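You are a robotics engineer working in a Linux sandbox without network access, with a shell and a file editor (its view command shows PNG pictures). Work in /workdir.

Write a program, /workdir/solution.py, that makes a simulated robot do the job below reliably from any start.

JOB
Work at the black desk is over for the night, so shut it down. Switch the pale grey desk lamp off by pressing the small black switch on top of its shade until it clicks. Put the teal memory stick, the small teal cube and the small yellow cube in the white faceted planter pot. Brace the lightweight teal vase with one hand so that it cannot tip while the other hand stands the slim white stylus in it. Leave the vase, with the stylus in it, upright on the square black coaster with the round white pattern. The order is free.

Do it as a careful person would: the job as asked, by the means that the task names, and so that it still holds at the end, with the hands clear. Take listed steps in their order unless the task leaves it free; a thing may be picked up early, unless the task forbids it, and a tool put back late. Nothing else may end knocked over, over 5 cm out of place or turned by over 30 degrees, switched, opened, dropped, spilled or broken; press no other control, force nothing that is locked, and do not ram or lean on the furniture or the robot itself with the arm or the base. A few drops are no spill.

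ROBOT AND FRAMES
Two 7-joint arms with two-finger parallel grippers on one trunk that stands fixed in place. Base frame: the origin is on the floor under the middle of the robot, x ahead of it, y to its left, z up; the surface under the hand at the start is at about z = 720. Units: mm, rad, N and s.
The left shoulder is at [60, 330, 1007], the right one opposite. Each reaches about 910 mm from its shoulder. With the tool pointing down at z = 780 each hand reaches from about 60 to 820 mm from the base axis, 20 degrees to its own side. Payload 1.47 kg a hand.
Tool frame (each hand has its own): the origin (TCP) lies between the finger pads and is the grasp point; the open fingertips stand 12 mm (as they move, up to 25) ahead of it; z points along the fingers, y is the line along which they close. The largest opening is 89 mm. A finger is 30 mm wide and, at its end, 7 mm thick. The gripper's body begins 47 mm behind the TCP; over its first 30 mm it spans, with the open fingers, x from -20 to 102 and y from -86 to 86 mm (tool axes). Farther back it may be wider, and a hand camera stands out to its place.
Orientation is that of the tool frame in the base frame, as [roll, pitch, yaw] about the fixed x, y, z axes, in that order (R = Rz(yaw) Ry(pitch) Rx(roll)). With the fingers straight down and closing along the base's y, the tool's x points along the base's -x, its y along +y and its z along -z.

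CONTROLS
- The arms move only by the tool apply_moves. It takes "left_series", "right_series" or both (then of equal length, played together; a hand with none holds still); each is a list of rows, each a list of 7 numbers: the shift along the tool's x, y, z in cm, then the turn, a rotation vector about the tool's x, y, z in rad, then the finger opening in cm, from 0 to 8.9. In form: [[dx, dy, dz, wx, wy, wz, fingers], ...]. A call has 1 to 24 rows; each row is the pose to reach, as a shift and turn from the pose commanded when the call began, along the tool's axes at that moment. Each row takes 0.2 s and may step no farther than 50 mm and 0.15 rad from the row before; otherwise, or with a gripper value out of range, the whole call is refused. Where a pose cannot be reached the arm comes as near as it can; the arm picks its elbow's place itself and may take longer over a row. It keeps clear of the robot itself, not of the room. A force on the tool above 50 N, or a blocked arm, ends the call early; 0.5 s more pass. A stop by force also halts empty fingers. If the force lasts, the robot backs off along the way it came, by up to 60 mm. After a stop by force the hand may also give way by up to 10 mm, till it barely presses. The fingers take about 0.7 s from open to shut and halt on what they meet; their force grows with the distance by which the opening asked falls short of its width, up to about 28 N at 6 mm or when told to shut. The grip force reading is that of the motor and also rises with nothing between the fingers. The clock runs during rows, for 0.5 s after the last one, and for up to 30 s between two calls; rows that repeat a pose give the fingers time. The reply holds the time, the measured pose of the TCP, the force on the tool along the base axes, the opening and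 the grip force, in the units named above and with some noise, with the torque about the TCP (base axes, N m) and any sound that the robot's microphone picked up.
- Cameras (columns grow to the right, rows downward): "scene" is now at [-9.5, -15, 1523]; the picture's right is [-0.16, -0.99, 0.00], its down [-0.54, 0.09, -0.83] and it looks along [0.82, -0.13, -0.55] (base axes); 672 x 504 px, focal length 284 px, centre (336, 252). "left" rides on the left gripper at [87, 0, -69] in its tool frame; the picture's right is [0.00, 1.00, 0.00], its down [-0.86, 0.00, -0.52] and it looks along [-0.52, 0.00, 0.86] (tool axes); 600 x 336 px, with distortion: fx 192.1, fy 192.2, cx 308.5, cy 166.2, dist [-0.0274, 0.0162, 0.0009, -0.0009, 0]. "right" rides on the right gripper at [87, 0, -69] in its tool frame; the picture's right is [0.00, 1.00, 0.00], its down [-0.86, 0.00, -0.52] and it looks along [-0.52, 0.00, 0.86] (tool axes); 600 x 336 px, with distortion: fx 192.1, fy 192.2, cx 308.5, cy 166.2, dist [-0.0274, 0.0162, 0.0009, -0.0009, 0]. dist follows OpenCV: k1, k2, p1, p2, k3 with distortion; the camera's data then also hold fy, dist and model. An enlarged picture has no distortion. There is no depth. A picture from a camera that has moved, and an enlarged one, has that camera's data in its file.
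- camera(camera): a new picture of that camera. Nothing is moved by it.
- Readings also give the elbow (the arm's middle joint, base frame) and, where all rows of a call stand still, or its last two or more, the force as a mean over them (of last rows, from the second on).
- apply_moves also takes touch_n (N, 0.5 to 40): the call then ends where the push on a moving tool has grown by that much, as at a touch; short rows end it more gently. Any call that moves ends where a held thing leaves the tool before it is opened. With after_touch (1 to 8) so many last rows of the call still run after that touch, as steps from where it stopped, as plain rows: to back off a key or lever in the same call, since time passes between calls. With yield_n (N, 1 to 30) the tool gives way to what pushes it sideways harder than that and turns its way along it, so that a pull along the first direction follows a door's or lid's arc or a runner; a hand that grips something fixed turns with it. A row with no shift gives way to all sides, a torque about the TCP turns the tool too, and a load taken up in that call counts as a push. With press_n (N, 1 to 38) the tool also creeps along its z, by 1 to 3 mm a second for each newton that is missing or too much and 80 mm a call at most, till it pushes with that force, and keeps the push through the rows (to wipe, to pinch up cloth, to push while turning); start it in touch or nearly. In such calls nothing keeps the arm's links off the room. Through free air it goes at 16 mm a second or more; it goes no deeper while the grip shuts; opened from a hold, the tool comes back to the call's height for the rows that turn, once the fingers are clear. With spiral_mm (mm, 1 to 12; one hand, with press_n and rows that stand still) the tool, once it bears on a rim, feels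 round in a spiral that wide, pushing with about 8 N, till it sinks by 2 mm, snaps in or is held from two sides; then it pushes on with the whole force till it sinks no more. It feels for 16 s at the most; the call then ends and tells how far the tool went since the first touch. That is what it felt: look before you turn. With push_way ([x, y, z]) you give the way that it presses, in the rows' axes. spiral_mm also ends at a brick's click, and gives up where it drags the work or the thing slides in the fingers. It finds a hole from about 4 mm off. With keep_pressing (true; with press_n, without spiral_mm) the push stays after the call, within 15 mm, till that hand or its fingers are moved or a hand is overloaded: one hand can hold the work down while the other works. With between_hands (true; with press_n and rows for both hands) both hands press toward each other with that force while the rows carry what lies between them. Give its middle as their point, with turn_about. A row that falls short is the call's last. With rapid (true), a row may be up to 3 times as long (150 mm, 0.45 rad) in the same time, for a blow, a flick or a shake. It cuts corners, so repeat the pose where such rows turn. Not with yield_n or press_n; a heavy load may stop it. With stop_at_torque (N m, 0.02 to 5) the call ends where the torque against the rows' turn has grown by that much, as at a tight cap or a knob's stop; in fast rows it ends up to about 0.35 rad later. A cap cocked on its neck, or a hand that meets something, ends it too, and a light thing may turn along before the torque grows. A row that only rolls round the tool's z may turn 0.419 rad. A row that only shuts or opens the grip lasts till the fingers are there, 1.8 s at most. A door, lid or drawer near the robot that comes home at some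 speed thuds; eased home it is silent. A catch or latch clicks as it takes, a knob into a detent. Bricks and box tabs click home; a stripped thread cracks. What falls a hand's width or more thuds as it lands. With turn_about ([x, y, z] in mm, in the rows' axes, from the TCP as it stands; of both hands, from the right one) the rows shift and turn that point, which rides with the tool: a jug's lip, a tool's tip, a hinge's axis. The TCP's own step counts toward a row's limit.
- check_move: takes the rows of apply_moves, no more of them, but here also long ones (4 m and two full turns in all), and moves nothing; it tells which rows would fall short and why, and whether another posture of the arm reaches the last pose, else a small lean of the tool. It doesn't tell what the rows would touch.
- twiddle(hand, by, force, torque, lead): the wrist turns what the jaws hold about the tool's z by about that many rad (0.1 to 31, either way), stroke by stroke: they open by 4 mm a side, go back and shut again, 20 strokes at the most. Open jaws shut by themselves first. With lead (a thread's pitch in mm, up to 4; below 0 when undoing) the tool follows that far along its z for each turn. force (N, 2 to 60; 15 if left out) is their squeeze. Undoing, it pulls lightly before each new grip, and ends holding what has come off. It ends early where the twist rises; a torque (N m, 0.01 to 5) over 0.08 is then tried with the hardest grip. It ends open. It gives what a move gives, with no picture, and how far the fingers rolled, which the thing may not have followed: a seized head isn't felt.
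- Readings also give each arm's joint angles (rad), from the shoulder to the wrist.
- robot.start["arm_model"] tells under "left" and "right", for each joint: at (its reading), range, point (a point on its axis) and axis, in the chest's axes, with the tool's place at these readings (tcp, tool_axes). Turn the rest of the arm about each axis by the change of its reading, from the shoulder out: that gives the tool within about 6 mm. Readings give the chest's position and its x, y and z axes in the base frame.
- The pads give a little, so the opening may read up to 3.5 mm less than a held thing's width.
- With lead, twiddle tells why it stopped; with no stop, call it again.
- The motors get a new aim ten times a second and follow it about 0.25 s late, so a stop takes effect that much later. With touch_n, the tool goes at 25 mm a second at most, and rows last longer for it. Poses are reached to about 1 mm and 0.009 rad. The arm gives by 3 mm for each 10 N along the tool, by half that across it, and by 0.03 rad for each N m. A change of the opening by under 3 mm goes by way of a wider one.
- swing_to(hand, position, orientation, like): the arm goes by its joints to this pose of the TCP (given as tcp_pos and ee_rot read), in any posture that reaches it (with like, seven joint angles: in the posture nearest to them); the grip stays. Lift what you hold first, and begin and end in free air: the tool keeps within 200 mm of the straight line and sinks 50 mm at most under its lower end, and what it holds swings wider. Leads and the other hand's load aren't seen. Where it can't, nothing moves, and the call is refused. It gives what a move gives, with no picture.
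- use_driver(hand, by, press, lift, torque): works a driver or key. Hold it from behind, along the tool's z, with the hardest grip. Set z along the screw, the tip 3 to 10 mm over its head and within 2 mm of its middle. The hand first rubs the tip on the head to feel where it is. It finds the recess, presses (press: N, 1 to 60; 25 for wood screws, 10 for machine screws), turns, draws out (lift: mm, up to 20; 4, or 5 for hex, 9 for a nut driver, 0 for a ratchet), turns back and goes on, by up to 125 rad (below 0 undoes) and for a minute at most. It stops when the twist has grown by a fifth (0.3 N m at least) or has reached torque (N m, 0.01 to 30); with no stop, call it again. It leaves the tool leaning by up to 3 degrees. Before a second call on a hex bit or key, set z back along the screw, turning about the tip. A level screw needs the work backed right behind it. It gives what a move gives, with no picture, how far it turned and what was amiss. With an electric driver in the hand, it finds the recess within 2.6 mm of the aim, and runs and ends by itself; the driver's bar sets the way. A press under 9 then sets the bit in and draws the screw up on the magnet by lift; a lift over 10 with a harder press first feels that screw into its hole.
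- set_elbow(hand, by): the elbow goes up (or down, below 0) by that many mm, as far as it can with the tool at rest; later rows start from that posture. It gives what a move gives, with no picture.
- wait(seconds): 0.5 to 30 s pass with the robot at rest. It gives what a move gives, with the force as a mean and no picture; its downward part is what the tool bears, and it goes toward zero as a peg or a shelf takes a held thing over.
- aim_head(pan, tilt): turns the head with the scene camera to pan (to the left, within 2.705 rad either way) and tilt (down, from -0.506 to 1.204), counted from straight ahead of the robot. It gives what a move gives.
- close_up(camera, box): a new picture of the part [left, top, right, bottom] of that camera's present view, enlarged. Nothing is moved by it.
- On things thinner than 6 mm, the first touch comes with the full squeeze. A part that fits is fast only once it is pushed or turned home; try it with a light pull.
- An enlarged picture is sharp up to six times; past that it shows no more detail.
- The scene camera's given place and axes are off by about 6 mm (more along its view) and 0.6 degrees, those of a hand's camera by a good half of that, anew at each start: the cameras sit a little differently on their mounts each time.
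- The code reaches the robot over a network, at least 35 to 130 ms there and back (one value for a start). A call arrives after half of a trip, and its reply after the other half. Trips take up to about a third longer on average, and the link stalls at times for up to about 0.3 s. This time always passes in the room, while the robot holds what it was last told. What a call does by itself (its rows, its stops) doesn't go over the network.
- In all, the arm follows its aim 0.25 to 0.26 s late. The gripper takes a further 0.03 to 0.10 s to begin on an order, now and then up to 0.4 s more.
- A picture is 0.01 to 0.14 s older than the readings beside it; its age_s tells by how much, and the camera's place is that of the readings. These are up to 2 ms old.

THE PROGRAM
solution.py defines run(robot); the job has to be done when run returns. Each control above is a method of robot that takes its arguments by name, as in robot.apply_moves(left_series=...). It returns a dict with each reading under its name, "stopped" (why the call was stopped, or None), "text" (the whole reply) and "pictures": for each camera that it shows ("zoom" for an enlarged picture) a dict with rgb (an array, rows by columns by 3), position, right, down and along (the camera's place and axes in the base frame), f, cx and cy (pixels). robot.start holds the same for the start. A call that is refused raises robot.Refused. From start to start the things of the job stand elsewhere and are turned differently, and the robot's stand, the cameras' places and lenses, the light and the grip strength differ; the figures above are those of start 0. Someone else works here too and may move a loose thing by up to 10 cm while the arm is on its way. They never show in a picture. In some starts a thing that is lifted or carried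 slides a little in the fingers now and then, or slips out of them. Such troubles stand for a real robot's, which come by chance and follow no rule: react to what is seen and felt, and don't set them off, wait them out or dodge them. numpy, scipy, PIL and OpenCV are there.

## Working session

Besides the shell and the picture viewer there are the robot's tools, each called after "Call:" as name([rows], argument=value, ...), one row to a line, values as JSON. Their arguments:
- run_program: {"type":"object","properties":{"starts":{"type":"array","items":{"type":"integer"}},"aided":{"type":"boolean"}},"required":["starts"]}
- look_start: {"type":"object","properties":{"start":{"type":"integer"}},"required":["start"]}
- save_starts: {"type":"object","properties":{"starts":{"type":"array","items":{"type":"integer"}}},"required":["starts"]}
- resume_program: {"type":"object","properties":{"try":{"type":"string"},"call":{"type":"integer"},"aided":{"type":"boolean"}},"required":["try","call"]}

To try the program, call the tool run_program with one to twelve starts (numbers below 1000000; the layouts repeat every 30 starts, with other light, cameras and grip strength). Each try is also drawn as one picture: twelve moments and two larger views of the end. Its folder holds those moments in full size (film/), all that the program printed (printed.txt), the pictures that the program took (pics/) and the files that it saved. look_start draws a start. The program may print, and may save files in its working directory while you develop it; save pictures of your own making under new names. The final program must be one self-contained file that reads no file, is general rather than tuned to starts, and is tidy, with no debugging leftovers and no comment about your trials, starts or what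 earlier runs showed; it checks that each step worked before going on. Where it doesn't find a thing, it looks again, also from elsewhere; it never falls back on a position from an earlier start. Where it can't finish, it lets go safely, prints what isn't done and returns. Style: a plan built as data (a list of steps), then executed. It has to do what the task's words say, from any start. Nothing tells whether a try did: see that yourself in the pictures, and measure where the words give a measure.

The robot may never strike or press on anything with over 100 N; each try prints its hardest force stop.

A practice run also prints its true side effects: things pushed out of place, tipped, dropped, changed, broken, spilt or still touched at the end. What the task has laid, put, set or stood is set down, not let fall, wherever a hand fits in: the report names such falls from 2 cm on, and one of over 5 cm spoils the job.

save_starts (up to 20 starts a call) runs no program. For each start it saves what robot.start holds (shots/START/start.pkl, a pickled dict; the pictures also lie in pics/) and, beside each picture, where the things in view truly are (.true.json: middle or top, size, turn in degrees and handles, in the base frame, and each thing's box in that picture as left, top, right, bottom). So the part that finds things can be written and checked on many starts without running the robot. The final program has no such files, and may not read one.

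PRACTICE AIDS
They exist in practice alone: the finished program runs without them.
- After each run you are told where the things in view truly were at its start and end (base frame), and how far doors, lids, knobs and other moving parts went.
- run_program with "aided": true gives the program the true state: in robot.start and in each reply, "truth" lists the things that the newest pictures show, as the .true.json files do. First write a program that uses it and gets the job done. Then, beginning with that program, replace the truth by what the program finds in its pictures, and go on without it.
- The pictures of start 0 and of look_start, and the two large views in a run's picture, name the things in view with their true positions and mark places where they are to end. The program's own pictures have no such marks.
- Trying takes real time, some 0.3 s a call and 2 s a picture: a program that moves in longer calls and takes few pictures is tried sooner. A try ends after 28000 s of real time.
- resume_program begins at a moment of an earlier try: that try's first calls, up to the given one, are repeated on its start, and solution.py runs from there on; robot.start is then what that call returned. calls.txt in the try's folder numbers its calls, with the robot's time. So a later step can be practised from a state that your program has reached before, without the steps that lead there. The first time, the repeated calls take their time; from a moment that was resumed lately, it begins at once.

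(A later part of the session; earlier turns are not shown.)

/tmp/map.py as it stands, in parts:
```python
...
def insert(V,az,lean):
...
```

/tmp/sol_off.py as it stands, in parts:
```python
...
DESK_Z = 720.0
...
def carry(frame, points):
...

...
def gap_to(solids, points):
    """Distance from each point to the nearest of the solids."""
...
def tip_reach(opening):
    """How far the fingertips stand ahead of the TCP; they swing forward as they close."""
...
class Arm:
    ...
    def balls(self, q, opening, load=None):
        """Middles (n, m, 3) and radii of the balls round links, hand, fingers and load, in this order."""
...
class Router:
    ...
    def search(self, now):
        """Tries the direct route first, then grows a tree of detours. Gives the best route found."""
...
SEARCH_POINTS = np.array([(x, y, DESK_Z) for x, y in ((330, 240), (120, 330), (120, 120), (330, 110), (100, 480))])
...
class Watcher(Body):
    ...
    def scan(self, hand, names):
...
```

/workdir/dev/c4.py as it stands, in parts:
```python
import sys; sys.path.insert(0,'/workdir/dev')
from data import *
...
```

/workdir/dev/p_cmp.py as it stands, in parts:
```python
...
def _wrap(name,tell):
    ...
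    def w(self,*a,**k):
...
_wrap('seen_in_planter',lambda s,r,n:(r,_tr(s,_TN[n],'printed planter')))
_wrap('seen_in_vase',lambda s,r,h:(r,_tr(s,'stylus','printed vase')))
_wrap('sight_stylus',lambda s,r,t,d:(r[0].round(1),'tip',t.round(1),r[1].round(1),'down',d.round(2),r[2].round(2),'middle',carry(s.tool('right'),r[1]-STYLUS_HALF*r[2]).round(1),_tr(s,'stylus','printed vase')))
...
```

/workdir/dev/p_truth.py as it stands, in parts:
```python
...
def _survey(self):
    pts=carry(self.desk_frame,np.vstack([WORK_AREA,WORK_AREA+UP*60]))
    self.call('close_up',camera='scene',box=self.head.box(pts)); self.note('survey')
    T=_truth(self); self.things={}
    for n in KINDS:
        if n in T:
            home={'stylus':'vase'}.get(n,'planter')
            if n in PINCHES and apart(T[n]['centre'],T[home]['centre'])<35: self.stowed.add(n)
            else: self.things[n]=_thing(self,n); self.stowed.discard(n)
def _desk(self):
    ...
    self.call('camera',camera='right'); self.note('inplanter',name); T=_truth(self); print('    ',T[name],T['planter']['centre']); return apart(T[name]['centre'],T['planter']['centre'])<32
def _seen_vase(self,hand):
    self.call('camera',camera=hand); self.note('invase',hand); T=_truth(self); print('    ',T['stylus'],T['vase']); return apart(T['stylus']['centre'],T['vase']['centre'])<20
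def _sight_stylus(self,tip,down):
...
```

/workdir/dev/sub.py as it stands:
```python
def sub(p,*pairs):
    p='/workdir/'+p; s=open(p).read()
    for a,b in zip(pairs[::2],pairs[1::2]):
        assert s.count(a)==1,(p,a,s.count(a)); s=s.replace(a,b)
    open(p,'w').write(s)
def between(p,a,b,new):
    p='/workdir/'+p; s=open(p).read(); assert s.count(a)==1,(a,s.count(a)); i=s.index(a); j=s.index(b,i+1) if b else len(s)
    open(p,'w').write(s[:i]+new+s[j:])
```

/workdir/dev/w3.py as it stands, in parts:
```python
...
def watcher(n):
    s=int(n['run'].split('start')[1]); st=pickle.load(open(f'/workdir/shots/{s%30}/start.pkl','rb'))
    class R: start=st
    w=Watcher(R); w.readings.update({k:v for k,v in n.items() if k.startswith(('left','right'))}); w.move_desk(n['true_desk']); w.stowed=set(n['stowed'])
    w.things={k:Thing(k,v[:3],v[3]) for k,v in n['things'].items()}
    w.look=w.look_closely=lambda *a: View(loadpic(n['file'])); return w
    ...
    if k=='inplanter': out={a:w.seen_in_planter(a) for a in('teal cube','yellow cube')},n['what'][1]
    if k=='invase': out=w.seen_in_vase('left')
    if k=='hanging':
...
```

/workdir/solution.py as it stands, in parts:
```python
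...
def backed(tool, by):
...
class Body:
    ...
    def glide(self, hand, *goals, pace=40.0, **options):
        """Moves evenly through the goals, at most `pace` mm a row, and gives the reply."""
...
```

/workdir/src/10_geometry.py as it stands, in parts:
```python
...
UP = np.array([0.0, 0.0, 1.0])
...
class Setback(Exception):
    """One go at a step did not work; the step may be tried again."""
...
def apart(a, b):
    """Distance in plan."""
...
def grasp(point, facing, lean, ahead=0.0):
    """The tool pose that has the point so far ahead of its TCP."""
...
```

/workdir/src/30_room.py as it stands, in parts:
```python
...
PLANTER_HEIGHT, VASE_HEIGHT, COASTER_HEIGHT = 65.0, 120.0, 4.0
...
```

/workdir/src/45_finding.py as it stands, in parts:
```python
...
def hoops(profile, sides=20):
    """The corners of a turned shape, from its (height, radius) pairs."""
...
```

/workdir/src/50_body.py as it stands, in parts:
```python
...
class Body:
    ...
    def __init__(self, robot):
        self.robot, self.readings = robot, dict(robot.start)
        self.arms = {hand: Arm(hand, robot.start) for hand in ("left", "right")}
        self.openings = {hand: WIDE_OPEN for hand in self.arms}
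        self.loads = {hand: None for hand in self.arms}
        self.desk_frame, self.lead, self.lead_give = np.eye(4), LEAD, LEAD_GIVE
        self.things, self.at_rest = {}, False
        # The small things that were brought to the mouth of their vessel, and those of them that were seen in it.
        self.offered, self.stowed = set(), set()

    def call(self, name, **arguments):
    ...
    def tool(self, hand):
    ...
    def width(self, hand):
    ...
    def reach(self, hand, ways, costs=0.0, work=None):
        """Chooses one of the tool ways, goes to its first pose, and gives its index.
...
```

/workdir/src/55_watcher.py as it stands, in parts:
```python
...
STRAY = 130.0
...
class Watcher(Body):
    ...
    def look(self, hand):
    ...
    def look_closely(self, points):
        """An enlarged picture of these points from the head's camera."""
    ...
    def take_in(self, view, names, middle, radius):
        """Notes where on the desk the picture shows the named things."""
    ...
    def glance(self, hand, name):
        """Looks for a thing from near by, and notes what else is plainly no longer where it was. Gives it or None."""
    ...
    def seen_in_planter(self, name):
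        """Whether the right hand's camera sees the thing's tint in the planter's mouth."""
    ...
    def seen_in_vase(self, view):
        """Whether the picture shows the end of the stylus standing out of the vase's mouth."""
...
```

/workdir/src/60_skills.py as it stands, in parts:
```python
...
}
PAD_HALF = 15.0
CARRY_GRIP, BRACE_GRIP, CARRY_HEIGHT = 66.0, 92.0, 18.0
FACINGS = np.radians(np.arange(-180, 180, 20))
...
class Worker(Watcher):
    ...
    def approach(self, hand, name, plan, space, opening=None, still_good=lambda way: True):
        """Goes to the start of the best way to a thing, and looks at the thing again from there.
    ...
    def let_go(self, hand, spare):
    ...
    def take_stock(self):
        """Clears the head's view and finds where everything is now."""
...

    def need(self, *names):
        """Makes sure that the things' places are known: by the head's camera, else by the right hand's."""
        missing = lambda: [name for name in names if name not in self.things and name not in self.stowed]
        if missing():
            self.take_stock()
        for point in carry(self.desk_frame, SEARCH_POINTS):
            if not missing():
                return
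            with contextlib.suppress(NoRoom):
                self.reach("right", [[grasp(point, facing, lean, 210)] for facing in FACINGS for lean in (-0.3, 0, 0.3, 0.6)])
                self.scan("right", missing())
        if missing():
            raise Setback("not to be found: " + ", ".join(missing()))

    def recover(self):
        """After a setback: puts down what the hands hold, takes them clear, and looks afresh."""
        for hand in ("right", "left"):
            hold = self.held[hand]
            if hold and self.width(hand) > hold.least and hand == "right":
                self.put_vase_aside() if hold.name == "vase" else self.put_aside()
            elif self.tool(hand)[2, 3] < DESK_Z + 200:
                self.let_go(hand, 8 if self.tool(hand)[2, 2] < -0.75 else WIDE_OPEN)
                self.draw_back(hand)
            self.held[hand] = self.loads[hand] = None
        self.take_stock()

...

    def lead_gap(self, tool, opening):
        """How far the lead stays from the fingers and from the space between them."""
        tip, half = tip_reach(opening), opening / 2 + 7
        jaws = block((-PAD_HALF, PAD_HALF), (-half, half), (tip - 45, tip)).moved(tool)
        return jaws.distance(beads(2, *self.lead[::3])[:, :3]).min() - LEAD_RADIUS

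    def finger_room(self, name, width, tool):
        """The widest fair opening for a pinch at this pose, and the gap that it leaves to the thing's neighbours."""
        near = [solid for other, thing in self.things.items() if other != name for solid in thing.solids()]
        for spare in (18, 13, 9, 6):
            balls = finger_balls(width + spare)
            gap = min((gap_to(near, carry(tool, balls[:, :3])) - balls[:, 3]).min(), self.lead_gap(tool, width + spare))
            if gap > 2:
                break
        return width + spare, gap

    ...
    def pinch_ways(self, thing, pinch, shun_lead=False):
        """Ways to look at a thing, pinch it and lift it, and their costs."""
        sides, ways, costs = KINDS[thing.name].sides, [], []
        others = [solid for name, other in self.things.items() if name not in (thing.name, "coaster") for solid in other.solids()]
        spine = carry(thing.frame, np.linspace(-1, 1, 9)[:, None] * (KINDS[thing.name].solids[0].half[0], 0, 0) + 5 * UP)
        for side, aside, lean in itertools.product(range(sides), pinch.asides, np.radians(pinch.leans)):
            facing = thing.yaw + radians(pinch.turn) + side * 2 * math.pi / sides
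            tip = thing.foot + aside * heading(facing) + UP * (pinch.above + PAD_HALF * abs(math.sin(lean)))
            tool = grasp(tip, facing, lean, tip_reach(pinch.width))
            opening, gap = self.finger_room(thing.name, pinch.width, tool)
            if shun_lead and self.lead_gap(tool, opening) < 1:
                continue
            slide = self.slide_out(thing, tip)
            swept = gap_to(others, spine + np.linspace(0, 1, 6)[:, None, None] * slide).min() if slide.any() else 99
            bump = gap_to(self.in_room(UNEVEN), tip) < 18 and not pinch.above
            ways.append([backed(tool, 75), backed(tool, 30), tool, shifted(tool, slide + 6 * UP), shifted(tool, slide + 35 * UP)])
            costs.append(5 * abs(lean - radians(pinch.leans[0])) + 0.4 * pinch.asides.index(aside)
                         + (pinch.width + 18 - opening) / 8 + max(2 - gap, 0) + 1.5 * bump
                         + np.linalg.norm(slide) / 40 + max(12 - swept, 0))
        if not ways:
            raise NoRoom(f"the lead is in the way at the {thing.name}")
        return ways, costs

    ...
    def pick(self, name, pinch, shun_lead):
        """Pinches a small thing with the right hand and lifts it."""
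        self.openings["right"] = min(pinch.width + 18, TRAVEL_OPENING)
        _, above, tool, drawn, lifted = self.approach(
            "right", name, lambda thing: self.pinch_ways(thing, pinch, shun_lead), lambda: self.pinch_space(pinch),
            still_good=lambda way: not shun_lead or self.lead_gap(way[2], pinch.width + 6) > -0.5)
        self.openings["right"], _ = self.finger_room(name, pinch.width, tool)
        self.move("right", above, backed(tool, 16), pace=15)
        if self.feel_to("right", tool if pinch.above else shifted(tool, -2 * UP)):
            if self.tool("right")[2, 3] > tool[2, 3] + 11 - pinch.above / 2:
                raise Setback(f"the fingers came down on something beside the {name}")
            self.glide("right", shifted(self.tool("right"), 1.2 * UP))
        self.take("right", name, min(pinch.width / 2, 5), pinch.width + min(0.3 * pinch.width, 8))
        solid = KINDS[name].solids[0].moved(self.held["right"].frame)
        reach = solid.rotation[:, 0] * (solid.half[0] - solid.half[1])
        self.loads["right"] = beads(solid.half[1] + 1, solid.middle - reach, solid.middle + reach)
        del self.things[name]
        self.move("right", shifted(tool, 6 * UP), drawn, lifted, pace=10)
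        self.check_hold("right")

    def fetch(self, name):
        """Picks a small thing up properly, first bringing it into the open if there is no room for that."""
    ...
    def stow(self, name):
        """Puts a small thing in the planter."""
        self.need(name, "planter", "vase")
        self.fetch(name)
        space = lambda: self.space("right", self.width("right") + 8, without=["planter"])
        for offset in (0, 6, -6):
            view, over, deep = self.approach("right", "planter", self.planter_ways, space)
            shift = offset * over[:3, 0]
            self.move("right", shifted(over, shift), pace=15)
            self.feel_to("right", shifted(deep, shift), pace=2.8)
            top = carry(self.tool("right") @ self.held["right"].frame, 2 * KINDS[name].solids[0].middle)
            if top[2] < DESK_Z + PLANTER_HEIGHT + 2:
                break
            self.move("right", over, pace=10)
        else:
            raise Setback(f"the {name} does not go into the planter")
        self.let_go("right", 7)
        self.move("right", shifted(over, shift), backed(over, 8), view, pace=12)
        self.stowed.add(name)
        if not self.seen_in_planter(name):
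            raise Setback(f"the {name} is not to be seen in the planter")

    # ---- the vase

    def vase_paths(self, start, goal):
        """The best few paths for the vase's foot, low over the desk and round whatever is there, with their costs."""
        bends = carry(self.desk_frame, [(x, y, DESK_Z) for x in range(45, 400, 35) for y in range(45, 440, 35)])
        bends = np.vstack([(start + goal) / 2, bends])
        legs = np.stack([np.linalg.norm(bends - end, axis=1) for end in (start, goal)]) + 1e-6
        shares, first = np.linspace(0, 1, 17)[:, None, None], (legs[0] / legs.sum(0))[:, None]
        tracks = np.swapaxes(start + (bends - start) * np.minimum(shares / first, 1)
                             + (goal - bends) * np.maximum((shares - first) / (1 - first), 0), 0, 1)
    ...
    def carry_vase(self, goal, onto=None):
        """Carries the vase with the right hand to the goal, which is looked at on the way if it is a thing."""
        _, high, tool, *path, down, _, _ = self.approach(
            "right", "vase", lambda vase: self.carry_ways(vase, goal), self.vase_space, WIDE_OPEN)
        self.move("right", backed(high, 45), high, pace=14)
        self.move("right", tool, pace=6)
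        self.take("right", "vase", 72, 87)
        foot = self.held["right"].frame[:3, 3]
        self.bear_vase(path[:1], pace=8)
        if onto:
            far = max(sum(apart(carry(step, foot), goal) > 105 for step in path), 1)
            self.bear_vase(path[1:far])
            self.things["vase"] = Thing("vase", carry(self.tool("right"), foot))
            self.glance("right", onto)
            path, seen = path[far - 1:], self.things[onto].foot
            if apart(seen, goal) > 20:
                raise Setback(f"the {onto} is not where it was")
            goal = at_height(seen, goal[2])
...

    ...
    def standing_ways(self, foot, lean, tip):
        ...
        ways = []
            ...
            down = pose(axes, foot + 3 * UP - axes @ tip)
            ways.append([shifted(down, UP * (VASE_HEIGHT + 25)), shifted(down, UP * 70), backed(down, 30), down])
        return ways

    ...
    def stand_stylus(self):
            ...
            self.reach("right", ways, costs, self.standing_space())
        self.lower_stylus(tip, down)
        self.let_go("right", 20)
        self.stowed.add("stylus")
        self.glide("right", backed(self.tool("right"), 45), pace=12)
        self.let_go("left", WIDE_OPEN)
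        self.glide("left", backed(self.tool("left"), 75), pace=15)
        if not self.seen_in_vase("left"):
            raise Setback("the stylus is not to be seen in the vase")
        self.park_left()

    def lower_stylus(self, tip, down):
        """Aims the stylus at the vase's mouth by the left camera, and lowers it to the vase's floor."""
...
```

```bash
cd /workdir && sed -n 118,134p runs/008_start0/printed.txt | cut -c1-200; grep -i "slip\|left the" runs/0{08_start0,10_start31,10_start59}/printed.txt | cut -c1-260; sed -n 146,153p runs/010_start47/printed.txt | cut -c1-200;  sed -n 152,160p runs/010_start59/printed.txt | cut -c1-200; grep -h "MOVED" runs/012*/printed.txt | grep -v stylus | head -20
```

```text
  [93] camera right pic 21
  [94] t=184.4 (0+3s) apply r6 [491.3, -114.1, 824.6] F=[-1.0, 0.8, 0.3] w=88.8 q=[1.0, 0.6, -1.0, 2.4, 1.9, 1.6, -2.6]  
  [95] t=186.1 (0+6s) apply r1 [492.2, -113.8, 827.0] F=[-0.26, 0.4, 4.35] w=56.3 q=[1.0, 0.6, -1.0, 2.4, 1.9, 1.6, -2.6]  
      MOVED stylus [485.0, -110.0, 807.0] -> [499.0, -111.0, 807.0]
  [96] t=187.8 (0+8s) apply r3 [490.5, -113.9, 843.7] F=[-0.2, 2.3, 6.6] w=39.7 q=[1.1, 0.6, -1.1, 2.4, 1.8, 1.6, -2.6]  
      MOVED stylus [499.0, -111.0, 807.0] -> [490.0, -117.0, 807.0]
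  [97] t=189.2 (0+8s) apply r4 [520.7, -172.0, 844.4] F=[-0.9, 1.7, 3.5] w=39.1 q=[1.0, 0.6, -1.1, 2.4, 1.9, 1.5, -2.6]  
      MOVED stylus [490.0, -117.0, 807.0] -> [520.0, -182.0, 807.0]
  [98] camera right pic 22
  [99] t=191.3 (0+12s) apply r7 [642.0, -211.1, 851.7] F=[-1.1, 2.3, 12.9] w=35.4 q=[1.0, 0.7, -1.0, 2.3, 2.4, 1.2, -2.3]  
      MOVED stylus [521.0, -182.0, 807.0] -> [633.0, -213.0, 809.0]
      MOVED coaster [640.0, -210.0, 722.0] -> [679.0, -212.0, 722.0]
  [100] t=192.5 (0+6s) apply r15 [640.7, -214.4, 841.1] F=[-0.3, 0.2, -0.7] w=0.2 q=[1.0, 0.7, -1.0, 2.3, 2.4, 1.2, -2.4] stopped in row 3 (right hand): the held thing left the tool; the commanded pos
      MOVED stylus [633.0, -213.0, 809.0] -> [613.0, -226.0, 733.0]
Traceback (most recent call last):
runs/008_start0/printed.txt:  [100] t=192.5 (0+6s) apply r15 [640.7, -214.4, 841.1] F=[-0.3, 0.2, -0.7] w=0.2 q=[1.0, 0.7, -1.0, 2.3, 2.4, 1.2, -2.4] stopped in row 3 (right hand): the held thing left the tool; the commanded pose is now the measured one 
runs/008_start0/printed.txt:    raise Setback(f"the {self.held[hand].name} slipped out of the {hand} hand")
runs/008_start0/printed.txt:<run_path>.Setback: the vase slipped out of the right hand
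runs/010_start31/printed.txt:  [49] t=90.1 (1+17s) apply r8 [519.0, -97.7, 848.1] F=[0.0, 0.2, 0.0] w=0.0 q=[0.9, 0.3, -0.4, 2.0, 0.2, 0.8, -2.4] stopped in row 8 (right hand): the held thing left the tool; the commanded pose is now the measured one 
runs/010_start31/printed.txt:Setback: the right hand did not arrive: stopped in row 8 (right hand): the held thing left the tool; the commanded pose is now the measured one.
runs/010_start59/printed.txt:  [105] t=202.6 (0+7s) apply r4 [606.2, -314.5, 805.7] F=[-0.6, 0.1, 0.2] w=0.3 q=[0.5, 0.5, -0.8, 2.2, 1.9, 1.1, -2.4] stopped in row 4 (right hand): the held thing left the tool; the commanded pose is now the measured one 
runs/010_start59/printed.txt:Setback: the right hand did not arrive: stopped in row 4 (right hand): the held thing left the tool; the commanded pose is now the measured one.
      MOVED stylus [413.0, 95.0, 807.0] -> [412.0, 94.0, 825.0]
  [117] t=227.0 (0+9s) apply r7 [552.7, 49.6, 807.9] F=[0.0, -1.0, -1.0] w=83.2 q=[0.6, 0.7, 0.0, 2.2, -0.1, -0.7, -0.0]  
      MOVED stylus [412.0, 94.0, 825.0] -> [560.0, 49.0, 827.0]
  [118] camera right pic 22
  [119] t=228.6 (0+9s) apply r5 [647.4, 22.9, 811.3] F=[-0.3, 1.8, 2.8] w=83.2 q=[0.6, 0.8, -0.1, 2.0, 0.1, -0.6, -0.0]  
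      MOVED memory stick [437.0, -9.0, 772.0] -> [443.0, -23.0, 772.0]
      MOVED printed planter [436.0, -9.0, 752.0] -> [442.0, -22.0, 752.0]
      MOVED test cube [436.0, -10.0, 735.0] -> [441.0, -22.0, 735.0]
  [118] t=227.3 (0+4s) apply r3 [614.6, -328.6, 806.9] F=[0.5, 0.1, -1.7] w=82.8 q=[0.7, 0.9, -0.3, 2.1, 1.3, -0.9, -0.2]  
      MOVED stylus [648.0, -271.0, 823.0] -> [615.0, -330.0, 825.0]
  [119] camera right pic 23
  [120] t=228.6 (0+8s) apply r3 [616.4, -384.9, 807.7] F=[-0.3, 0.8, -0.1] w=82.8 q=[0.6, 0.9, -0.3, 2.2, 1.1, -0.9, -0.0]  
      MOVED stylus [615.0, -330.0, 825.0] -> [617.0, -386.0, 826.0]
  [121] t=230.0 (0+10s) apply r4 [648.0, -443.2, 809.9] F=[0.4, 0.9, -0.4] w=82.8 q=[0.5, 0.9, -0.4, 2.1, 1.0, -0.8, 0.0]  
      MOVED memory stick [516.0, -363.0, 772.0] -> [511.0, -377.0, 772.0]
      MOVED printed planter [517.0, -364.0, 752.0] -> [512.0, -379.0, 752.0]
      MOVED test cube [517.0, -365.0, 735.0] -> [511.0, -379.0, 735.0]
```

```bash
cd /workdir && cat > /tmp/e2.py <<'E'
import sys; sys.path.insert(0,'/workdir/dev')
from sub import *
sub('src/60_skills.py',
'''        """Puts a small thing in the planter."""
        self.need(name, "planter", "vase")
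        self.fetch(name)
        space = lambda: self.space("right", self.width("right") + 8, without=["planter"])
        for offset in (0, 6, -6):
            view, over, deep = self.approach("right", "planter", self.planter_ways, space)
            shift = offset * over[:3, 0]
''','''        """Puts a small thing in the planter, unless a look shows that it is there already."""
        self.need("planter", "vase")
        if name in self.offered:
            mouth = self.things["planter"].foot + UP * PLANTER_HEIGHT
            self.reach("right", [[grasp(mouth, facing, lean, 75)] for facing in FACINGS for lean in (0, 0.3)])
        if name not in self.offered or not self.seen_in_planter(name):
            self.need(name)
            self.fetch(name)
            self.lower_into_planter(name)
            if not self.seen_in_planter(name):
                raise Setback(f"the {name} is not to be seen in the planter")
        self.stowed.add(name)

    def lower_into_planter(self, name):
        space = lambda: self.space("right", self.width("right") + 8, without=["planter"])
        for offset in (0, 6, -6):
            try:
                view, over, deep = self.approach("right", "planter", self.planter_ways, space)
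            finally:
                if apart(self.tool("right")[:3, 3], self.things["planter"].foot) < 90:
                    self.offered.add(name)
            shift = offset * over[:3, 0]
''',
'''        self.stowed.add(name)
        if not self.seen_in_planter(name):
            raise Setback(f"the {name} is not to be seen in the planter")

    # ---- the vase''','''
    # ---- the vase''',
'''        self.lower_stylus(tip, down)
        self.let_go("right", 20)
        self.stowed.add("stylus")
''','''        self.offered.add("stylus")
        self.lower_stylus(tip, down)
        self.let_go("right", 20)
''',
'''        if not self.seen_in_vase("left"):
            raise Setback("the stylus is not to be seen in the vase")
''','''        if not self.seen_in_vase(self.look("left")):
            raise Setback("the stylus is not to be seen in the vase")
        self.stowed.add("stylus")
''',
'''            self.glance("right", onto)
''','''            if not self.glance("right", onto):
                self.take_in(self.look_closely(goal + hoops([(0, 180)])), [onto], goal, STRAY)
''')
sub('dev/p_truth.py','''def _seen_vase(self,hand):
    self.call('camera',camera=hand); self.note('invase',hand);''','''def _seen_vase(self,view):
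    self.note('invase');''',
"self.stowed.add(n)\n","self.stowed.add(n); self.offered.add(n)\n","self.stowed.discard(n)","self.stowed.discard(n); self.offered.discard(n)")
sub('dev/p_cmp.py',"_wrap('seen_in_vase'","_wrap('seek_covered_coaster',lambda s,r,v,l:'coaster' in s.things)\n_wrap('seen_in_vase'")
sub('dev/w3.py',"w.stowed=set(n['stowed'])","w.stowed=set(n['stowed']); w.offered=set(n['stowed'])","w.seen_in_vase('left')","w.seen_in_vase(w.look())")
E
python3 /tmp/e2.py; sed -n 316,352p src/60_skills.py
```

```text
        return ways, costs

    def stow(self, name):
        """Puts a small thing in the planter, unless a look shows that it is there already."""
        self.need("planter", "vase")
        if name in self.offered:
            mouth = self.things["planter"].foot + UP * PLANTER_HEIGHT
            self.reach("right", [[grasp(mouth, facing, lean, 75)] for facing in FACINGS for lean in (0, 0.3)])
        if name not in self.offered or not self.seen_in_planter(name):
            self.need(name)
            self.fetch(name)
            self.lower_into_planter(name)
            if not self.seen_in_planter(name):
                raise Setback(f"the {name} is not to be seen in the planter")
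        self.stowed.add(name)

    def lower_into_planter(self, name):
        space = lambda: self.space("right", self.width("right") + 8, without=["planter"])
        for offset in (0, 6, -6):
            try:
                view, over, deep = self.approach("right", "planter", self.planter_ways, space)
            finally:
                if apart(self.tool("right")[:3, 3], self.things["planter"].foot) < 90:
                    self.offered.add(name)
            shift = offset * over[:3, 0]
            self.move("right", shifted(over, shift), pace=15)
            self.feel_to("right", shifted(deep, shift), pace=2.8)
            top = carry(self.tool("right") @ self.held["right"].frame, 2 * KINDS[name].solids[0].middle)
            if top[2] < DESK_Z + PLANTER_HEIGHT + 2:
                break
            self.move("right", over, pace=10)
        else:
            raise Setback(f"the {name} does not go into the planter")
        self.let_go("right", 7)
        self.move("right", shifted(over, shift), backed(over, 8), view, pace=12)

    # ---- the vase
```

```bash
cd /workdir && cat > /tmp/e3.py <<'E'
import sys; sys.path.insert(0,'/workdir/dev')
from sub import *
between('src/60_skills.py','    def stow(self, name):','            shift = offset * over','''    def stow(self, name):
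        """Puts a small thing in the planter; one that has left the hand there already is only looked at."""
        self.need("planter", "vase")
        if name in self.offered and self.search(name):
            mouth = self.things["planter"].foot + UP * PLANTER_HEIGHT
            self.reach("right", [[grasp(mouth, facing, lean, 75)] for facing in FACINGS for lean in (0, 0.3)])
        else:
            self.need(name)
            self.fetch(name)
            self.lower_into_planter(name)
        if not self.seen_in_planter(name):
            raise Setback(f"the {name} is not to be seen in the planter")
        self.stowed.add(name)

    def lower_into_planter(self, name):
        space = lambda: self.space("right", self.width("right") + 8, without=["planter"])
        for offset in (0, 6, -6):
            view, over, deep = self.approach("right", "planter", self.planter_ways, space)
''')
between('src/60_skills.py','    def need(self, *names):','    def recover(self):','''    def search(self, *names):
        """Looks for things whose places are not known, with the head and then the right hand; gives those not found."""
        missing = lambda: [name for name in names if name not in self.things and name not in self.stowed]
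        if missing() and not self.at_rest:
            self.take_stock()
        for point in carry(self.desk_frame, SEARCH_POINTS):
            if missing():
                with contextlib.suppress(NoRoom):
                    self.reach("right", [[grasp(point, facing, lean, 210)] for facing in FACINGS for lean in (-0.3, 0, 0.3, 0.6)])
                    self.scan("right", missing())
        return missing()

    def need(self, *names):
        missing = self.search(*names)
        if missing:
            raise Setback("not to be found: " + ", ".join(missing))

''')
sub('src/60_skills.py',
'''        self.let_go("right", 7)
''','''        self.let_go("right", 7)
        self.offered.add(name)
''',
'''        self.offered.add("stylus")
        self.lower_stylus(tip, down)
        self.let_go("right", 20)
''','''        self.lower_stylus(tip, down)
        self.let_go("right", 20)
        self.offered.add("stylus")
''',
'''            elif self.tool(hand)[2, 3] < DESK_Z + 200:
                self.let_go''','''                continue
            vessel = hold and self.things.get(VESSELS.get(hold.name))
            if vessel and apart(self.tool(hand)[:3, 3], vessel.foot) < 90:
                self.offered.add(hold.name)
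            if self.tool(hand)[2, 3] < DESK_Z + 200:
                self.let_go''',
'''PAD_HALF = 15.0
''','''VESSELS = {"teal cube": "planter", "yellow cube": "planter", "memory stick": "planter", "stylus": "vase"}
PAD_HALF = 15.0
''')
sub('src/50_body.py',"# The small things that were brought to the mouth of their vessel, and those of them that were seen in it.","# The small things that left the hand at their vessel, and those of them that were then seen in it.")
E
python3 /tmp/e3.py; sed -n 117,155p src/60_skills.py; ./build.sh dev/p_log.py dev/p_truth.py && cp solution.py /tmp/sol_off.py; ./build.sh dev/p_log.py dev/p_cmp.py; SOL=/tmp/sol_off.py ./off.sh 20 29 17 33
```

```text
        self.at_rest = True

    def search(self, *names):
        """Looks for things whose places are not known, with the head and then the right hand; gives those not found."""
        missing = lambda: [name for name in names if name not in self.things and name not in self.stowed]
        if missing() and not self.at_rest:
            self.take_stock()
        for point in carry(self.desk_frame, SEARCH_POINTS):
            if missing():
                with contextlib.suppress(NoRoom):
                    self.reach("right", [[grasp(point, facing, lean, 210)] for facing in FACINGS for lean in (-0.3, 0, 0.3, 0.6)])
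                    self.scan("right", missing())
        return missing()

    def need(self, *names):
        missing = self.search(*names)
        if missing:
            raise Setback("not to be found: " + ", ".join(missing))

    def recover(self):
        """After a setback: puts down what the hands hold, takes them clear, and looks afresh."""
        for hand in ("right", "left"):
            hold = self.held[hand]
            if hold and self.width(hand) > hold.least and hand == "right":
                self.put_vase_aside() if hold.name == "vase" else self.put_aside()
                continue
            vessel = hold and self.things.get(VESSELS.get(hold.name))
            if vessel and apart(self.tool(hand)[:3, 3], vessel.foot) < 90:
                self.offered.add(hold.name)
            if self.tool(hand)[2, 3] < DESK_Z + 200:
                self.let_go(hand, 8 if self.tool(hand)[2, 2] < -0.75 else WIDE_OPEN)
                self.draw_back(hand)
            self.held[hand] = self.loads[hand] = None
        self.take_stock()

    # ---- the lamp

    def switch_lamp_off(self):
        switch, axis = self.find_switch(), self.desk_frame[:3, :3] @ SWITCH_AXIS
1977 solution.py
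1949 solution.py
17 ok sim 193 cpu 52 calls 125 swings 0 {'gap': -4.3, 'lead': -10.5, 'strain': 0.9} short 1 ['', '[ 440. -150.  720.]'] []
20 ok sim 212 cpu 86 calls 155 swings 0 {'gap': -7.9, 'lead': -26.0, 'strain': 0.2} short 0 ['[ 536. -115.  724.]'] ['Setback: the memory stick is never where it was last seen.', 'Setback: the memory stick is never where it was last seen.', 'Setback: the memory stick is never where it was last seen.']
29 ok sim 175 cpu 45 calls 115 swings 0 {'gap': -18.2, 'lead': -16.2, 'strain': 0.0} short 0 ['[ 417. -417.  720.]'] []
33 ok sim 184 cpu 45 calls 121 swings 1 {'gap': 19.2, 'lead': 1.7, 'strain': 0.7} short 0 ['[ 440. -110.  720.]'] ['move memory stick [346.  -4.] [390.  12.]', 'move stylus [ 321. -220.] [ 327. -165.]']
```

```bash
cd /workdir && grep -n -A40 "== stow memory" /tmp/off20.txt | cut -c1-150 | head -70; grep -B3 -A3 "TIGHT" /tmp/off29.txt | cut -c1-150 | head -60; cat /tmp/map.py | head -40
```

```text
55:== stow memory stick
56-== pick memory stick  
57-== pick memory stick  
58-  [43] t=63.8 (2+0s) apply r7 [238.5, -39.8, 818.3] F=[-1.0, 0.0, 0.3] w=40.0 q=[0.8, -0.3, 0.3, 2.9, 0.4, 0.3, -0.5]  
59-  [44] camera right pic 11
60-  [45] t=64.5 (2+0s) apply r1 [238.5, -39.8, 818.3] F=[-1.0, 0.0, 0.3] w=40.0 q=[0.8, -0.3, 0.3, 2.9, 0.4, 0.3, -0.5]  
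61-  [46] camera right pic 12
62-  [47] t=65.2 (2+0s) apply r1 [238.5, -39.8, 818.3] F=[-1.0, 0.0, 0.3] w=40.0 q=[0.8, -0.3, 0.3, 2.9, 0.4, 0.3, -0.5]  
63-  [48] camera right pic 13
64-  [49] t=65.9 (2+0s) apply r1 [238.5, -39.8, 818.3] F=[-1.0, 0.0, 0.3] w=40.0 q=[0.8, -0.3, 0.3, 2.9, 0.4, 0.3, -0.5]  
65-  [50] camera right pic 14
66-  [51] t=66.6 (2+0s) apply r1 [238.5, -39.8, 818.3] F=[-1.0, 0.0, 0.3] w=40.0 q=[0.8, -0.3, 0.3, 2.9, 0.4, 0.3, -0.5]  
67-  [52] camera right pic 15
68-Setback: the memory stick is never where it was last seen.
69-== recover
70-  [53] t=67.3 (0+0s) apply r1 [238.5, -39.8, 818.3] F=[-1.0, 0.0, 0.3] w=48.0 q=[0.8, -0.3, 0.3, 2.9, 0.4, 0.3, -0.5]  
71-  [54] t=69.0 (0+0s) apply r6 [233.7, -53.6, 901.7] F=[-1.0, 0.0, 0.3] w=48.0 q=[0.7, -0.6, 0.3, 2.8, 0.3, 0.7, -0.5]  
72-== park left
73-== park right
74-  [55] t=71.3 (1+0s) apply r9 [330.0, -330.0, 1050.0] F=[-1.0, 0.0, 0.3] w=48.0 q=[0.2, -0.7, -0.1, 2.4, -0.1, 1.5, -0.3]  
75-  [56] close_up scene pic 15
76:== stow memory stick
77-== pick memory stick  
78-== pick memory stick  
79-  [57] t=74.0 (2+0s) apply r11 [238.5, -39.8, 818.3] F=[-1.0, 0.0, 0.3] w=40.0 q=[0.7, -0.3, 0.3, 2.9, 0.4, 0.3, -0.5]  
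80-  [58] camera right pic 16
81-  [59] t=74.7 (2+0s) apply r1 [238.5, -39.8, 818.3] F=[-1.0, 0.0, 0.3] w=40.0 q=[0.7, -0.3, 0.3, 2.9, 0.4, 0.3, -0.5]  
82-  [60] camera right pic 17
83-  [61] t=75.4 (2+0s) apply r1 [238.5, -39.8, 818.3] F=[-1.0, 0.0, 0.3] w=40.0 q=[0.7, -0.3, 0.3, 2.9, 0.4, 0.3, -0.5]  
84-  [62] camera right pic 18
85-  [63] t=76.1 (2+0s) apply r1 [238.5, -39.8, 818.3] F=[-1.0, 0.0, 0.3] w=40.0 q=[0.7, -0.3, 0.3, 2.9, 0.4, 0.3, -0.5]  
86-  [64] camera right pic 19
87-  [65] t=76.8 (2+0s) apply r1 [238.5, -39.8, 818.3] F=[-1.0, 0.0, 0.3] w=40.0 q=[0.7, -0.3, 0.3, 2.9, 0.4, 0.3, -0.5]  
88-  [66] camera right pic 20
89-Setback: the memory stick is never where it was last seen.
90-== recover
91-  [67] t=77.5 (0+0s) apply r1 [238.5, -39.8, 818.3] F=[-1.0, 0.0, 0.3] w=48.0 q=[0.7, -0.3, 0.3, 2.9, 0.4, 0.3, -0.5]  
92-  [68] t=79.2 (0+0s) apply r6 [233.7, -53.6, 901.7] F=[-1.0, 0.0, 0.3] w=48.0 q=[0.7, -0.6, 0.3, 2.8, 0.3, 0.7, -0.5]  
93-== park left
94-== park right
95-  [69] t=81.5 (1+0s) apply r9 [330.0, -330.0, 1050.0] F=[-1.0, 0.0, 0.3] w=48.0 q=[0.1, -0.7, -0.1, 2.4, -0.1, 1.5, -0.3]  
96-  [70] close_up scene pic 20
97:== stow memory stick
98-== pick memory stick  
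99-== pick memory stick  
100-  [71] t=85.0 (2+0s) apply r15 [238.5, -39.8, 818.3] F=[-1.0, 0.0, 0.3] w=40.0 q=[0.7, -0.3, 0.4, 2.9, 0.4, 0.3, -0.5]  
101-  [72] camera right pic 21
102-  [73] t=85.7 (2+0s) apply r1 [238.5, -39.8, 818.3] F=[-1.0, 0.0, 0.3] w=40.0 q=[0.7, -0.3, 0.4, 2.9, 0.4, 0.3, -0.5]  
103-  [74] camera right pic 22
104-  [75] t=86.4 (2+0s) apply r1 [238.5, -39.8, 818.3] F=[-1.0, 0.0, 0.3] w=40.0 q=[0.7, -0.3, 0.4, 2.9, 0.4, 0.3, -0.5]  
105-  [76] camera right pic 23
106-  [77] t=87.1 (3+0s) apply r1 [238.5, -39.8, 818.3] F=[-1.0, 0.0, 0.3] w=40.0 q=[0.7, -0.3, 0.4, 2.9, 0.4, 0.3, -0.5]  
107-  [78] camera right pic 24
108-  [79] t=87.8 (2+0s) apply r1 [238.5, -39.8, 818.3] F=[-1.0, 0.0, 0.3] w=40.0 q=[0.7, -0.3, 0.4, 2.9, 0.4, 0.3, -0.5]  
109-  [80] camera right pic 25
110-Setback: the memory stick is never where it was last seen.
111-== recover
112-  [81] t=88.5 (0+0s) apply r1 [238.5, -39.8, 818.3] F=[-1.0, 0.0, 0.3] w=48.0 q=[0.7, -0.3, 0.4, 2.9, 0.4, 0.3, -0.5]  
113-  [82] t=90.2 (0+0s) apply r6 [233.7, -53.6, 901.7] F=[-1.0, 0.0, 0.3] w=48.0 q=[0.7, -0.6, 0.3, 2.8, 0.4, 0.7, -0.5]  
114-== park left
115-== park right
116-  [83] t=92.5 (1+0s) apply r9 [330.0, -330.0, 1050.0] F=[-1.0, 0.0, 0.3] w=48.0 q=[0.2, -0.7, -0.2, 2.4, -0.1, 1.5, -0.9]  
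117-  [84] close_up scene pic 25
118-== stand_stylus
119-== pick stylus  
120-  [85] t=96.2 (4+0s) apply r16 [254.1, -151.7, 820.3] F=[-1.0, 0.0, 0.3] w=27.0 q=[0.9, -0.5, -0.2, 2.9, -0.2, 0.7, -2.2]  
121-  [86] camera right pic 26
122-  [87] t=97.5 (0+0s) apply r4 [254.1, -151.7, 761.3] F=[-1.0, 0.0, 0.3] w=27.0 q=[1.0, -0.2, -0.2, 3.0, -0.1, 0.3, -2.2]  
123-  [88] t=99.6 (0+0s) apply r8 [254.1, -151.7, 743.3] F=[-1.0, 0.0, 0.3] w=27.0 q=[1.0, -0.1, -0.3, 3.0, -0.1, 0.2, -2.3]  
124-  [89] t=100.3 (0+0s) apply r1 [254.1, -151.7, 743.3] F=[-1.0, 0.0, 0.3] w=8 q=[1.0, -0.1, -0.3, 3.0, -0.1, 0.2, -2.3]  
cubes ['teal cube', 'yellow cube']
desk [ 201.32233047 -406.19534675    0.        ]
== switch_lamp_off
   TIGHT right -18 [ 186. -710. 1230.]
  [1] t=0.7 (0+0s) apply r1 [185.8, -710.2, 1229.5] F=[-0.8, -0.8, -0.1] w=40.0 q=[-0.9, -0.1, -0.3, 1.4, -0.0, 1.9, 1.9]  
   TIGHT right 3 [ 232. -689. 1255.]
  [2] t=5.0 (1+0s) apply r19 [579.2, -531.5, 1443.8] F=[-0.8, -0.8, -0.1] w=40.0 q=[-0.5, -0.1, 0.4, 1.5, -1.2, 1.0, 1.2]  
  [3] camera right pic 1
  [4] t=7.7 (1+0s) apply r11 [555.2, -623.7, 1437.8] F=[-0.8, -0.8, -0.1] w=40.0 q=[-0.5, -0.2, -0.1, 1.6, 1.0, 0.6, -1.0]  
import sys,time; sys.path.insert(0,'dev')
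from fake import *; from util import stand,Rz
S=load(); globals().update(S); rad=math.radians
def body(s):
    b=Body(Fake(s,S,False)); a,t=stand(s); b.desk_frame=pose(Rz(a),t)@pose(np.eye(3),[280,-395,0]); return b
def brace(V,az,lean):
    R=tool_axes(az,lean); at=pose(R,V+UP*88-R[:,2]*3); return [shifted(at,-R[:,2]*70),at]
def insert(V,az,lean):
    R=tool_axes(az,lean); at=pose(R,V+UP*152-R[:,2]*20); return [shifted(at,UP*145),shifted(at,UP*70),at,shifted(at,-R[:,2]*50)]
for s in (0,13,22,14,29):
  b=body(s); print('start',s,np.round(b.desk_frame[:3,3]))
  for hand,fn,leans in (('left',brace,(80,90)),('right',insert,(70,90))):
    for lean in leans:
      print(hand,fn.__name__,lean)
      for x in (70,150,230):
        line=''
        for y in (100,190,280):
            V=carry(b.desk_frame,[x,y,720]); azs=np.arange(-180,180,20)
            ways=np.array([fn(V,rad(a),rad(lean)) for a in azs])
            r=b.rank(hand,b.space(hand,60),ways,np.zeros(len(ways)),tries=12)
            arm=b.arms[hand]; best={}
            for c,i,q,_ in r: best[i]=min(best.get(i,99),c-np.abs(q-b.joints(hand))@POSTURE_COST)
            line+=' '+''.join('.' if i not in best else str(min(9,int(best[i]*2))) for i in range(len(azs)))+' |'
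        print('  x',x,line)
```

```bash
cd /workdir && cat > /tmp/e4.py <<'E'
import sys; sys.path.insert(0,'/workdir/dev')
from sub import *
sub('src/60_skills.py',
'''    def lead_gap(self, tool, opening):
        """How far the lead stays from the fingers and from the space between them."""
        tip, half = tip_reach(opening), opening / 2 + 7
''','''    def lead_gap(self, tool, width, opening):
        """How far the lead stays from the fingers, and from the space between them, as they close on this width."""
        tip, half = tip_reach(width), opening / 2 + 7
''',
'''            gap = min((gap_to(near, carry(tool, balls[:, :3])) - balls[:, 3]).min(), self.lead_gap(tool, width + spare))
''','''            gap = min(*gap_to(near, carry(tool, balls[:, :3])) - balls[:, 3], self.lead_gap(tool, width, width + spare))
''',
'self.lead_gap(tool, opening) < 1','self.lead_gap(tool, pinch.width, opening) < 1',
'self.lead_gap(way[2], pinch.width + 6) > -0.5','self.lead_gap(way[2], pinch.width, pinch.width + 6) > -0.5')
E
python3 /tmp/e4.py; ./build.sh dev/p_log.py dev/p_truth.py && cp solution.py /tmp/sol_off.py; ./build.sh dev/p_log.py dev/p_cmp.py; SOL=/tmp/sol_off.py ./off.sh 20 1 23 8; grep "==\|TIGHT" /tmp/off20.txt | tr '\n' ';' | cut -c1-900
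```

```text
1977 solution.py
1949 solution.py
1 ok sim 206 cpu 52 calls 129 swings 2 {'gap': -4.3, 'lead': 5.0, 'strain': 0.3} short 0 ['', '[ 355. -270.  720.]'] []
8 ok sim 151 cpu 25 calls 100 swings 0 {'gap': 16.5, 'lead': 23.1, 'strain': 0.2} short 0 [] []
20 ok sim 176 cpu 42 calls 110 swings 0 {'gap': -8.1, 'lead': -25.8, 'strain': 0.2} short 0 [''] []
23 ok sim 190 cpu 31 calls 117 swings 1 {'gap': 8.8, 'lead': -24.2, 'strain': 0.5} short 0 ['[285. -10. 720.]'] []
== switch_lamp_off;== stow teal cube;== park left;== park right;== pick teal cube  ;== stow yellow cube;== pick yellow cube  ;== stow memory stick;== pick memory stick  ;== pick memory stick  ;== put_aside;== pick memory stick  ;== stand_stylus;== pick stylus  ;== brace_vase ;== lower_stylus [-144.   -0.   19.] [-1.  0.  0.];   TIGHT right 3 [ 504. -262.  859.];   TIGHT right -8 [ 509. -253.  859.];   TIGHT left -8 [ 475. -307.  812.];   TIGHT left -4 [ 465. -299.  813.];   TIGHT left 1 [ 456. -291.  813.];   TIGHT left 7 [ 446. -283.  813.];== park left;== carry_vase [ 536. -115.  724.];   TIGHT right 3 [ 514. -262.  856.];== park left;== park right;
```

```bash
cd /workdir && grep -A28 "== lower_stylus" /tmp/off20.txt | cut -c1-170
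```

```text
== lower_stylus [-144.   -0.   19.] [-1.  0.  0.]
  [82] camera left pic 17
     {'name': 'stylus', 'centre': [476.7500000000006, -309.43301270189176, 950.9999999999999], 'size': [166.0, 9.0, 9.0], 'yaw': -90.0147146312084, 'tilt': 23, 'foot_top_
  [83] t=132.1 (0+0s) apply r2 [487.0, -291.7, 998.0] F=[-1.0, 0.0, 0.3] w=8 q=[0.7, 0.8, -0.2, 1.3, -0.8, 2.3, 2.4]  
  [84] t=135.0 (0+0s) apply r12 [487.0, -291.7, 964.0] F=[-1.0, 0.0, 0.3] w=8 q=[0.7, 0.9, -0.2, 1.3, -0.7, 2.3, 2.4]  
  [85] t=139.1 (0+0s) apply r18 [487.0, -291.7, 878.0] F=[-1.0, 0.0, 0.3] w=8 q=[0.6, 1.0, -0.2, 1.3, -0.7, 2.2, 2.5]  
  [86] t=142.2 (0+0s) apply r13 [487.0, -291.7, 859.0] F=[-1.0, 0.0, 0.3] w=8 q=[0.6, 1.1, -0.2, 1.3, -0.6, 2.2, 2.5]  
  [87] t=142.9 (0+0s) apply r1 [487.0, -291.7, 859.0] F=[-1.0, 0.0, 0.3] w=28.0 q=[0.6, 1.1, -0.2, 1.3, -0.6, 2.2, 2.5]  
   TIGHT right 3 [ 504. -262.  859.]
   TIGHT right -8 [ 509. -253.  859.]
  [88] t=144.2 (0+0s) apply r4 [509.5, -252.7, 859.0] F=[-1.0, 0.0, 0.3] w=28.0 q=[0.6, 1.2, -0.2, 1.0, -0.6, 2.3, 2.4]  
   TIGHT left -8 [ 475. -307.  812.]
  [89] t=144.9 (0+0s) apply l1 [474.7, -307.1, 812.1] F=[-0.3, 0.6, -0.5] w=89.0 q=[0.9, 1.0, 0.2, 1.6, -2.7, 1.0, 2.8]  
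   TIGHT left -4 [ 465. -299.  813.]
   TIGHT left 1 [ 456. -291.  813.]
   TIGHT left 7 [ 446. -283.  813.]
  [90] t=146.6 (0+0s) apply l6 [417.3, -258.9, 814.7] F=[-0.3, 0.6, -0.5] w=89.0 q=[1.0, 0.8, 0.2, 1.9, -2.7, 1.2, 2.8]  
  [91] camera left pic 18
     {'name': 'stylus', 'centre': [477.3401525078345, -308.4108385741098, 797.9972119115192], 'size': [166.0, 9.0, 9.0], 'yaw': -144.2226678782948, 'tilt': 23, 'foot_top_
== park left
  [92] t=147.3 (0+0s) apply l1 [417.3, -258.9, 814.7] F=[-0.3, 0.6, -0.5] w=40.0 q=[1.0, 0.8, 0.2, 1.9, -2.7, 1.2, 2.8]  
  [93] t=152.6 (1+0s) apply l24 [200.0, 500.0, 1280.0] F=[-0.3, 0.6, -0.5] w=40.0 q=[1.3, -1.4, 0.0, 1.9, -1.0, 2.4, 0.8]  
== carry_vase [ 536. -115.  724.]
   TIGHT right 3 [ 514. -262.  856.]
  [94] t=154.1 (10+0s) apply r5 [506.5, -257.9, 850.9] F=[-1.0, 0.0, 0.3] w=28.0 q=[0.5, 0.7, -0.1, 1.5, -0.4, 1.7, 2.6]  
  [95] t=154.8 (0+0s) apply r1 [506.5, -257.9, 850.9] F=[-1.0, 0.0, 0.3] w=89.0 q=[0.5, 0.7, -0.1, 1.5, -0.4, 1.7, 2.6]  
  [96] camera right pic 19
  [97] t=156.5 (0+0s) apply r6 [478.2, -306.9, 809.8] F=[-1.0, 0.0, 0.3] w=89.0 q=[0.5, 0.6, -0.1, 1.8, -0.5, 1.5, 2.7]  
  [98] t=157.8 (0+0s) apply r4 [478.2, -306.9, 787.8] F=[-1.0, 0.0, 0.3] w=89.0 q=[0.5, 0.7, -0.1, 1.8, -0.5, 1.5, 2.7]  
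```

```bash
cd /workdir && python3 - <<'E'
import sys; sys.path.insert(0,'/workdir/dev')
from sub import *
sub('src/60_skills.py','backed(down, 30), down]','backed(down, 35), down]','self.glide("right", backed(self.tool("right"), 45), pace=12)','self.glide("right", backed(self.tool("right"), 35), pace=12)')
E
./build.sh dev/p_log.py dev/p_cmp.py; python3 -m pyflakes solution.py 2>/dev/null | head; python3 -W ignore dev/w3.py survey 2>&1 | grep "start31\|start4/" | awk 'NR%4==0' | cut -c1-230
```

```text
1949 solution.py
start31/092_zoom 3.7s vase(-2,5) plante(-3,4) coaste(-3,3) stylus(-0,4) stick(0,5) stowed 2/2 vas0.98 pla0.96 coa0.96 sty0.90 yel0.24- tea0.41- sti0.84
start31/191_zoom 3.8s vase(-1,2) plante(-2,4) stick(1,4) coaste(0,0) stowed 2/2 vas0.97 pla0.97 coa0.39- sty0.45- yel0.24- tea0.49- sti0.84
start31/255_zoom 4.9s vase(-1,6) plante(-3,4) coaste(-3,4) stick(0,5) stowed 2/2 vas0.98 pla0.97 coa0.96 sty0.46- yel0.25- tea0.49- sti0.86
start31/325_zoom 6.8s vase(-1,3) plante(-3,4) stick(1,4) coaste(0,0) stowed 2/2 vas0.97 pla0.97 coa0.35- sty0.49- yel0.23- tea0.49- sti0.85
start31/397_zoom 6.5s vase(-2,5) plante(-2,4) coaste(-3,4) stick(1,5) stowed 2/2 vas0.98 pla0.97 coa0.96 sty0.45- yel0.23- tea0.50- sti0.85
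start31/170_zoom 7.7s vase(-4,-0) plante(-4,1) coaste(-1,2) stowed 3/3 vas0.86 pla0.97 coa0.14- sty0.13- yel0.24- tea0.41- sti0.43-
start31/212_zoom 7.8s vase(-3,4) plante(-4,1) coaste(-6,1) stowed 3/3 vas0.89 pla0.97 coa0.96 sty0.10- yel0.23- tea0.42- sti0.43-
start31/273_zoom 7.4s vase(-4,4) plante(-4,1) coaste(-6,1) stowed 3/3 vas0.92 pla0.97 coa0.96 sty0.12- yel0.23- tea0.55- sti0.51-
start31/320_zoom 7.5s vase(-3,1) plante(-4,1) coaste(-1,2) stowed 3/3 vas0.88 pla0.96 coa0.11- sty-0.00- yel0.24- tea0.42- sti0.41-
start4/151_zoom 7.0s vase(12,-3) plante(6,-4) stowed 4/4 vas0.81 pla0.97 coa0.18- sty0.20- yel0.22- tea0.30- sti0.40-
start4/206_zoom 6.7s vase(5,-4) plante(7,-4) coaste(9,-3) stowed 3/3 vas0.83 pla0.94 coa0.84 sty0.29- yel0.19- tea0.29- sti0.40-
start4/244_zoom 6.4s vase(5,-4) plante(6,-5) coaste(9,-3) stowed 3/3 vas0.83 pla0.95 coa0.85 sty0.30- yel0.20- tea0.30- sti0.40-
```

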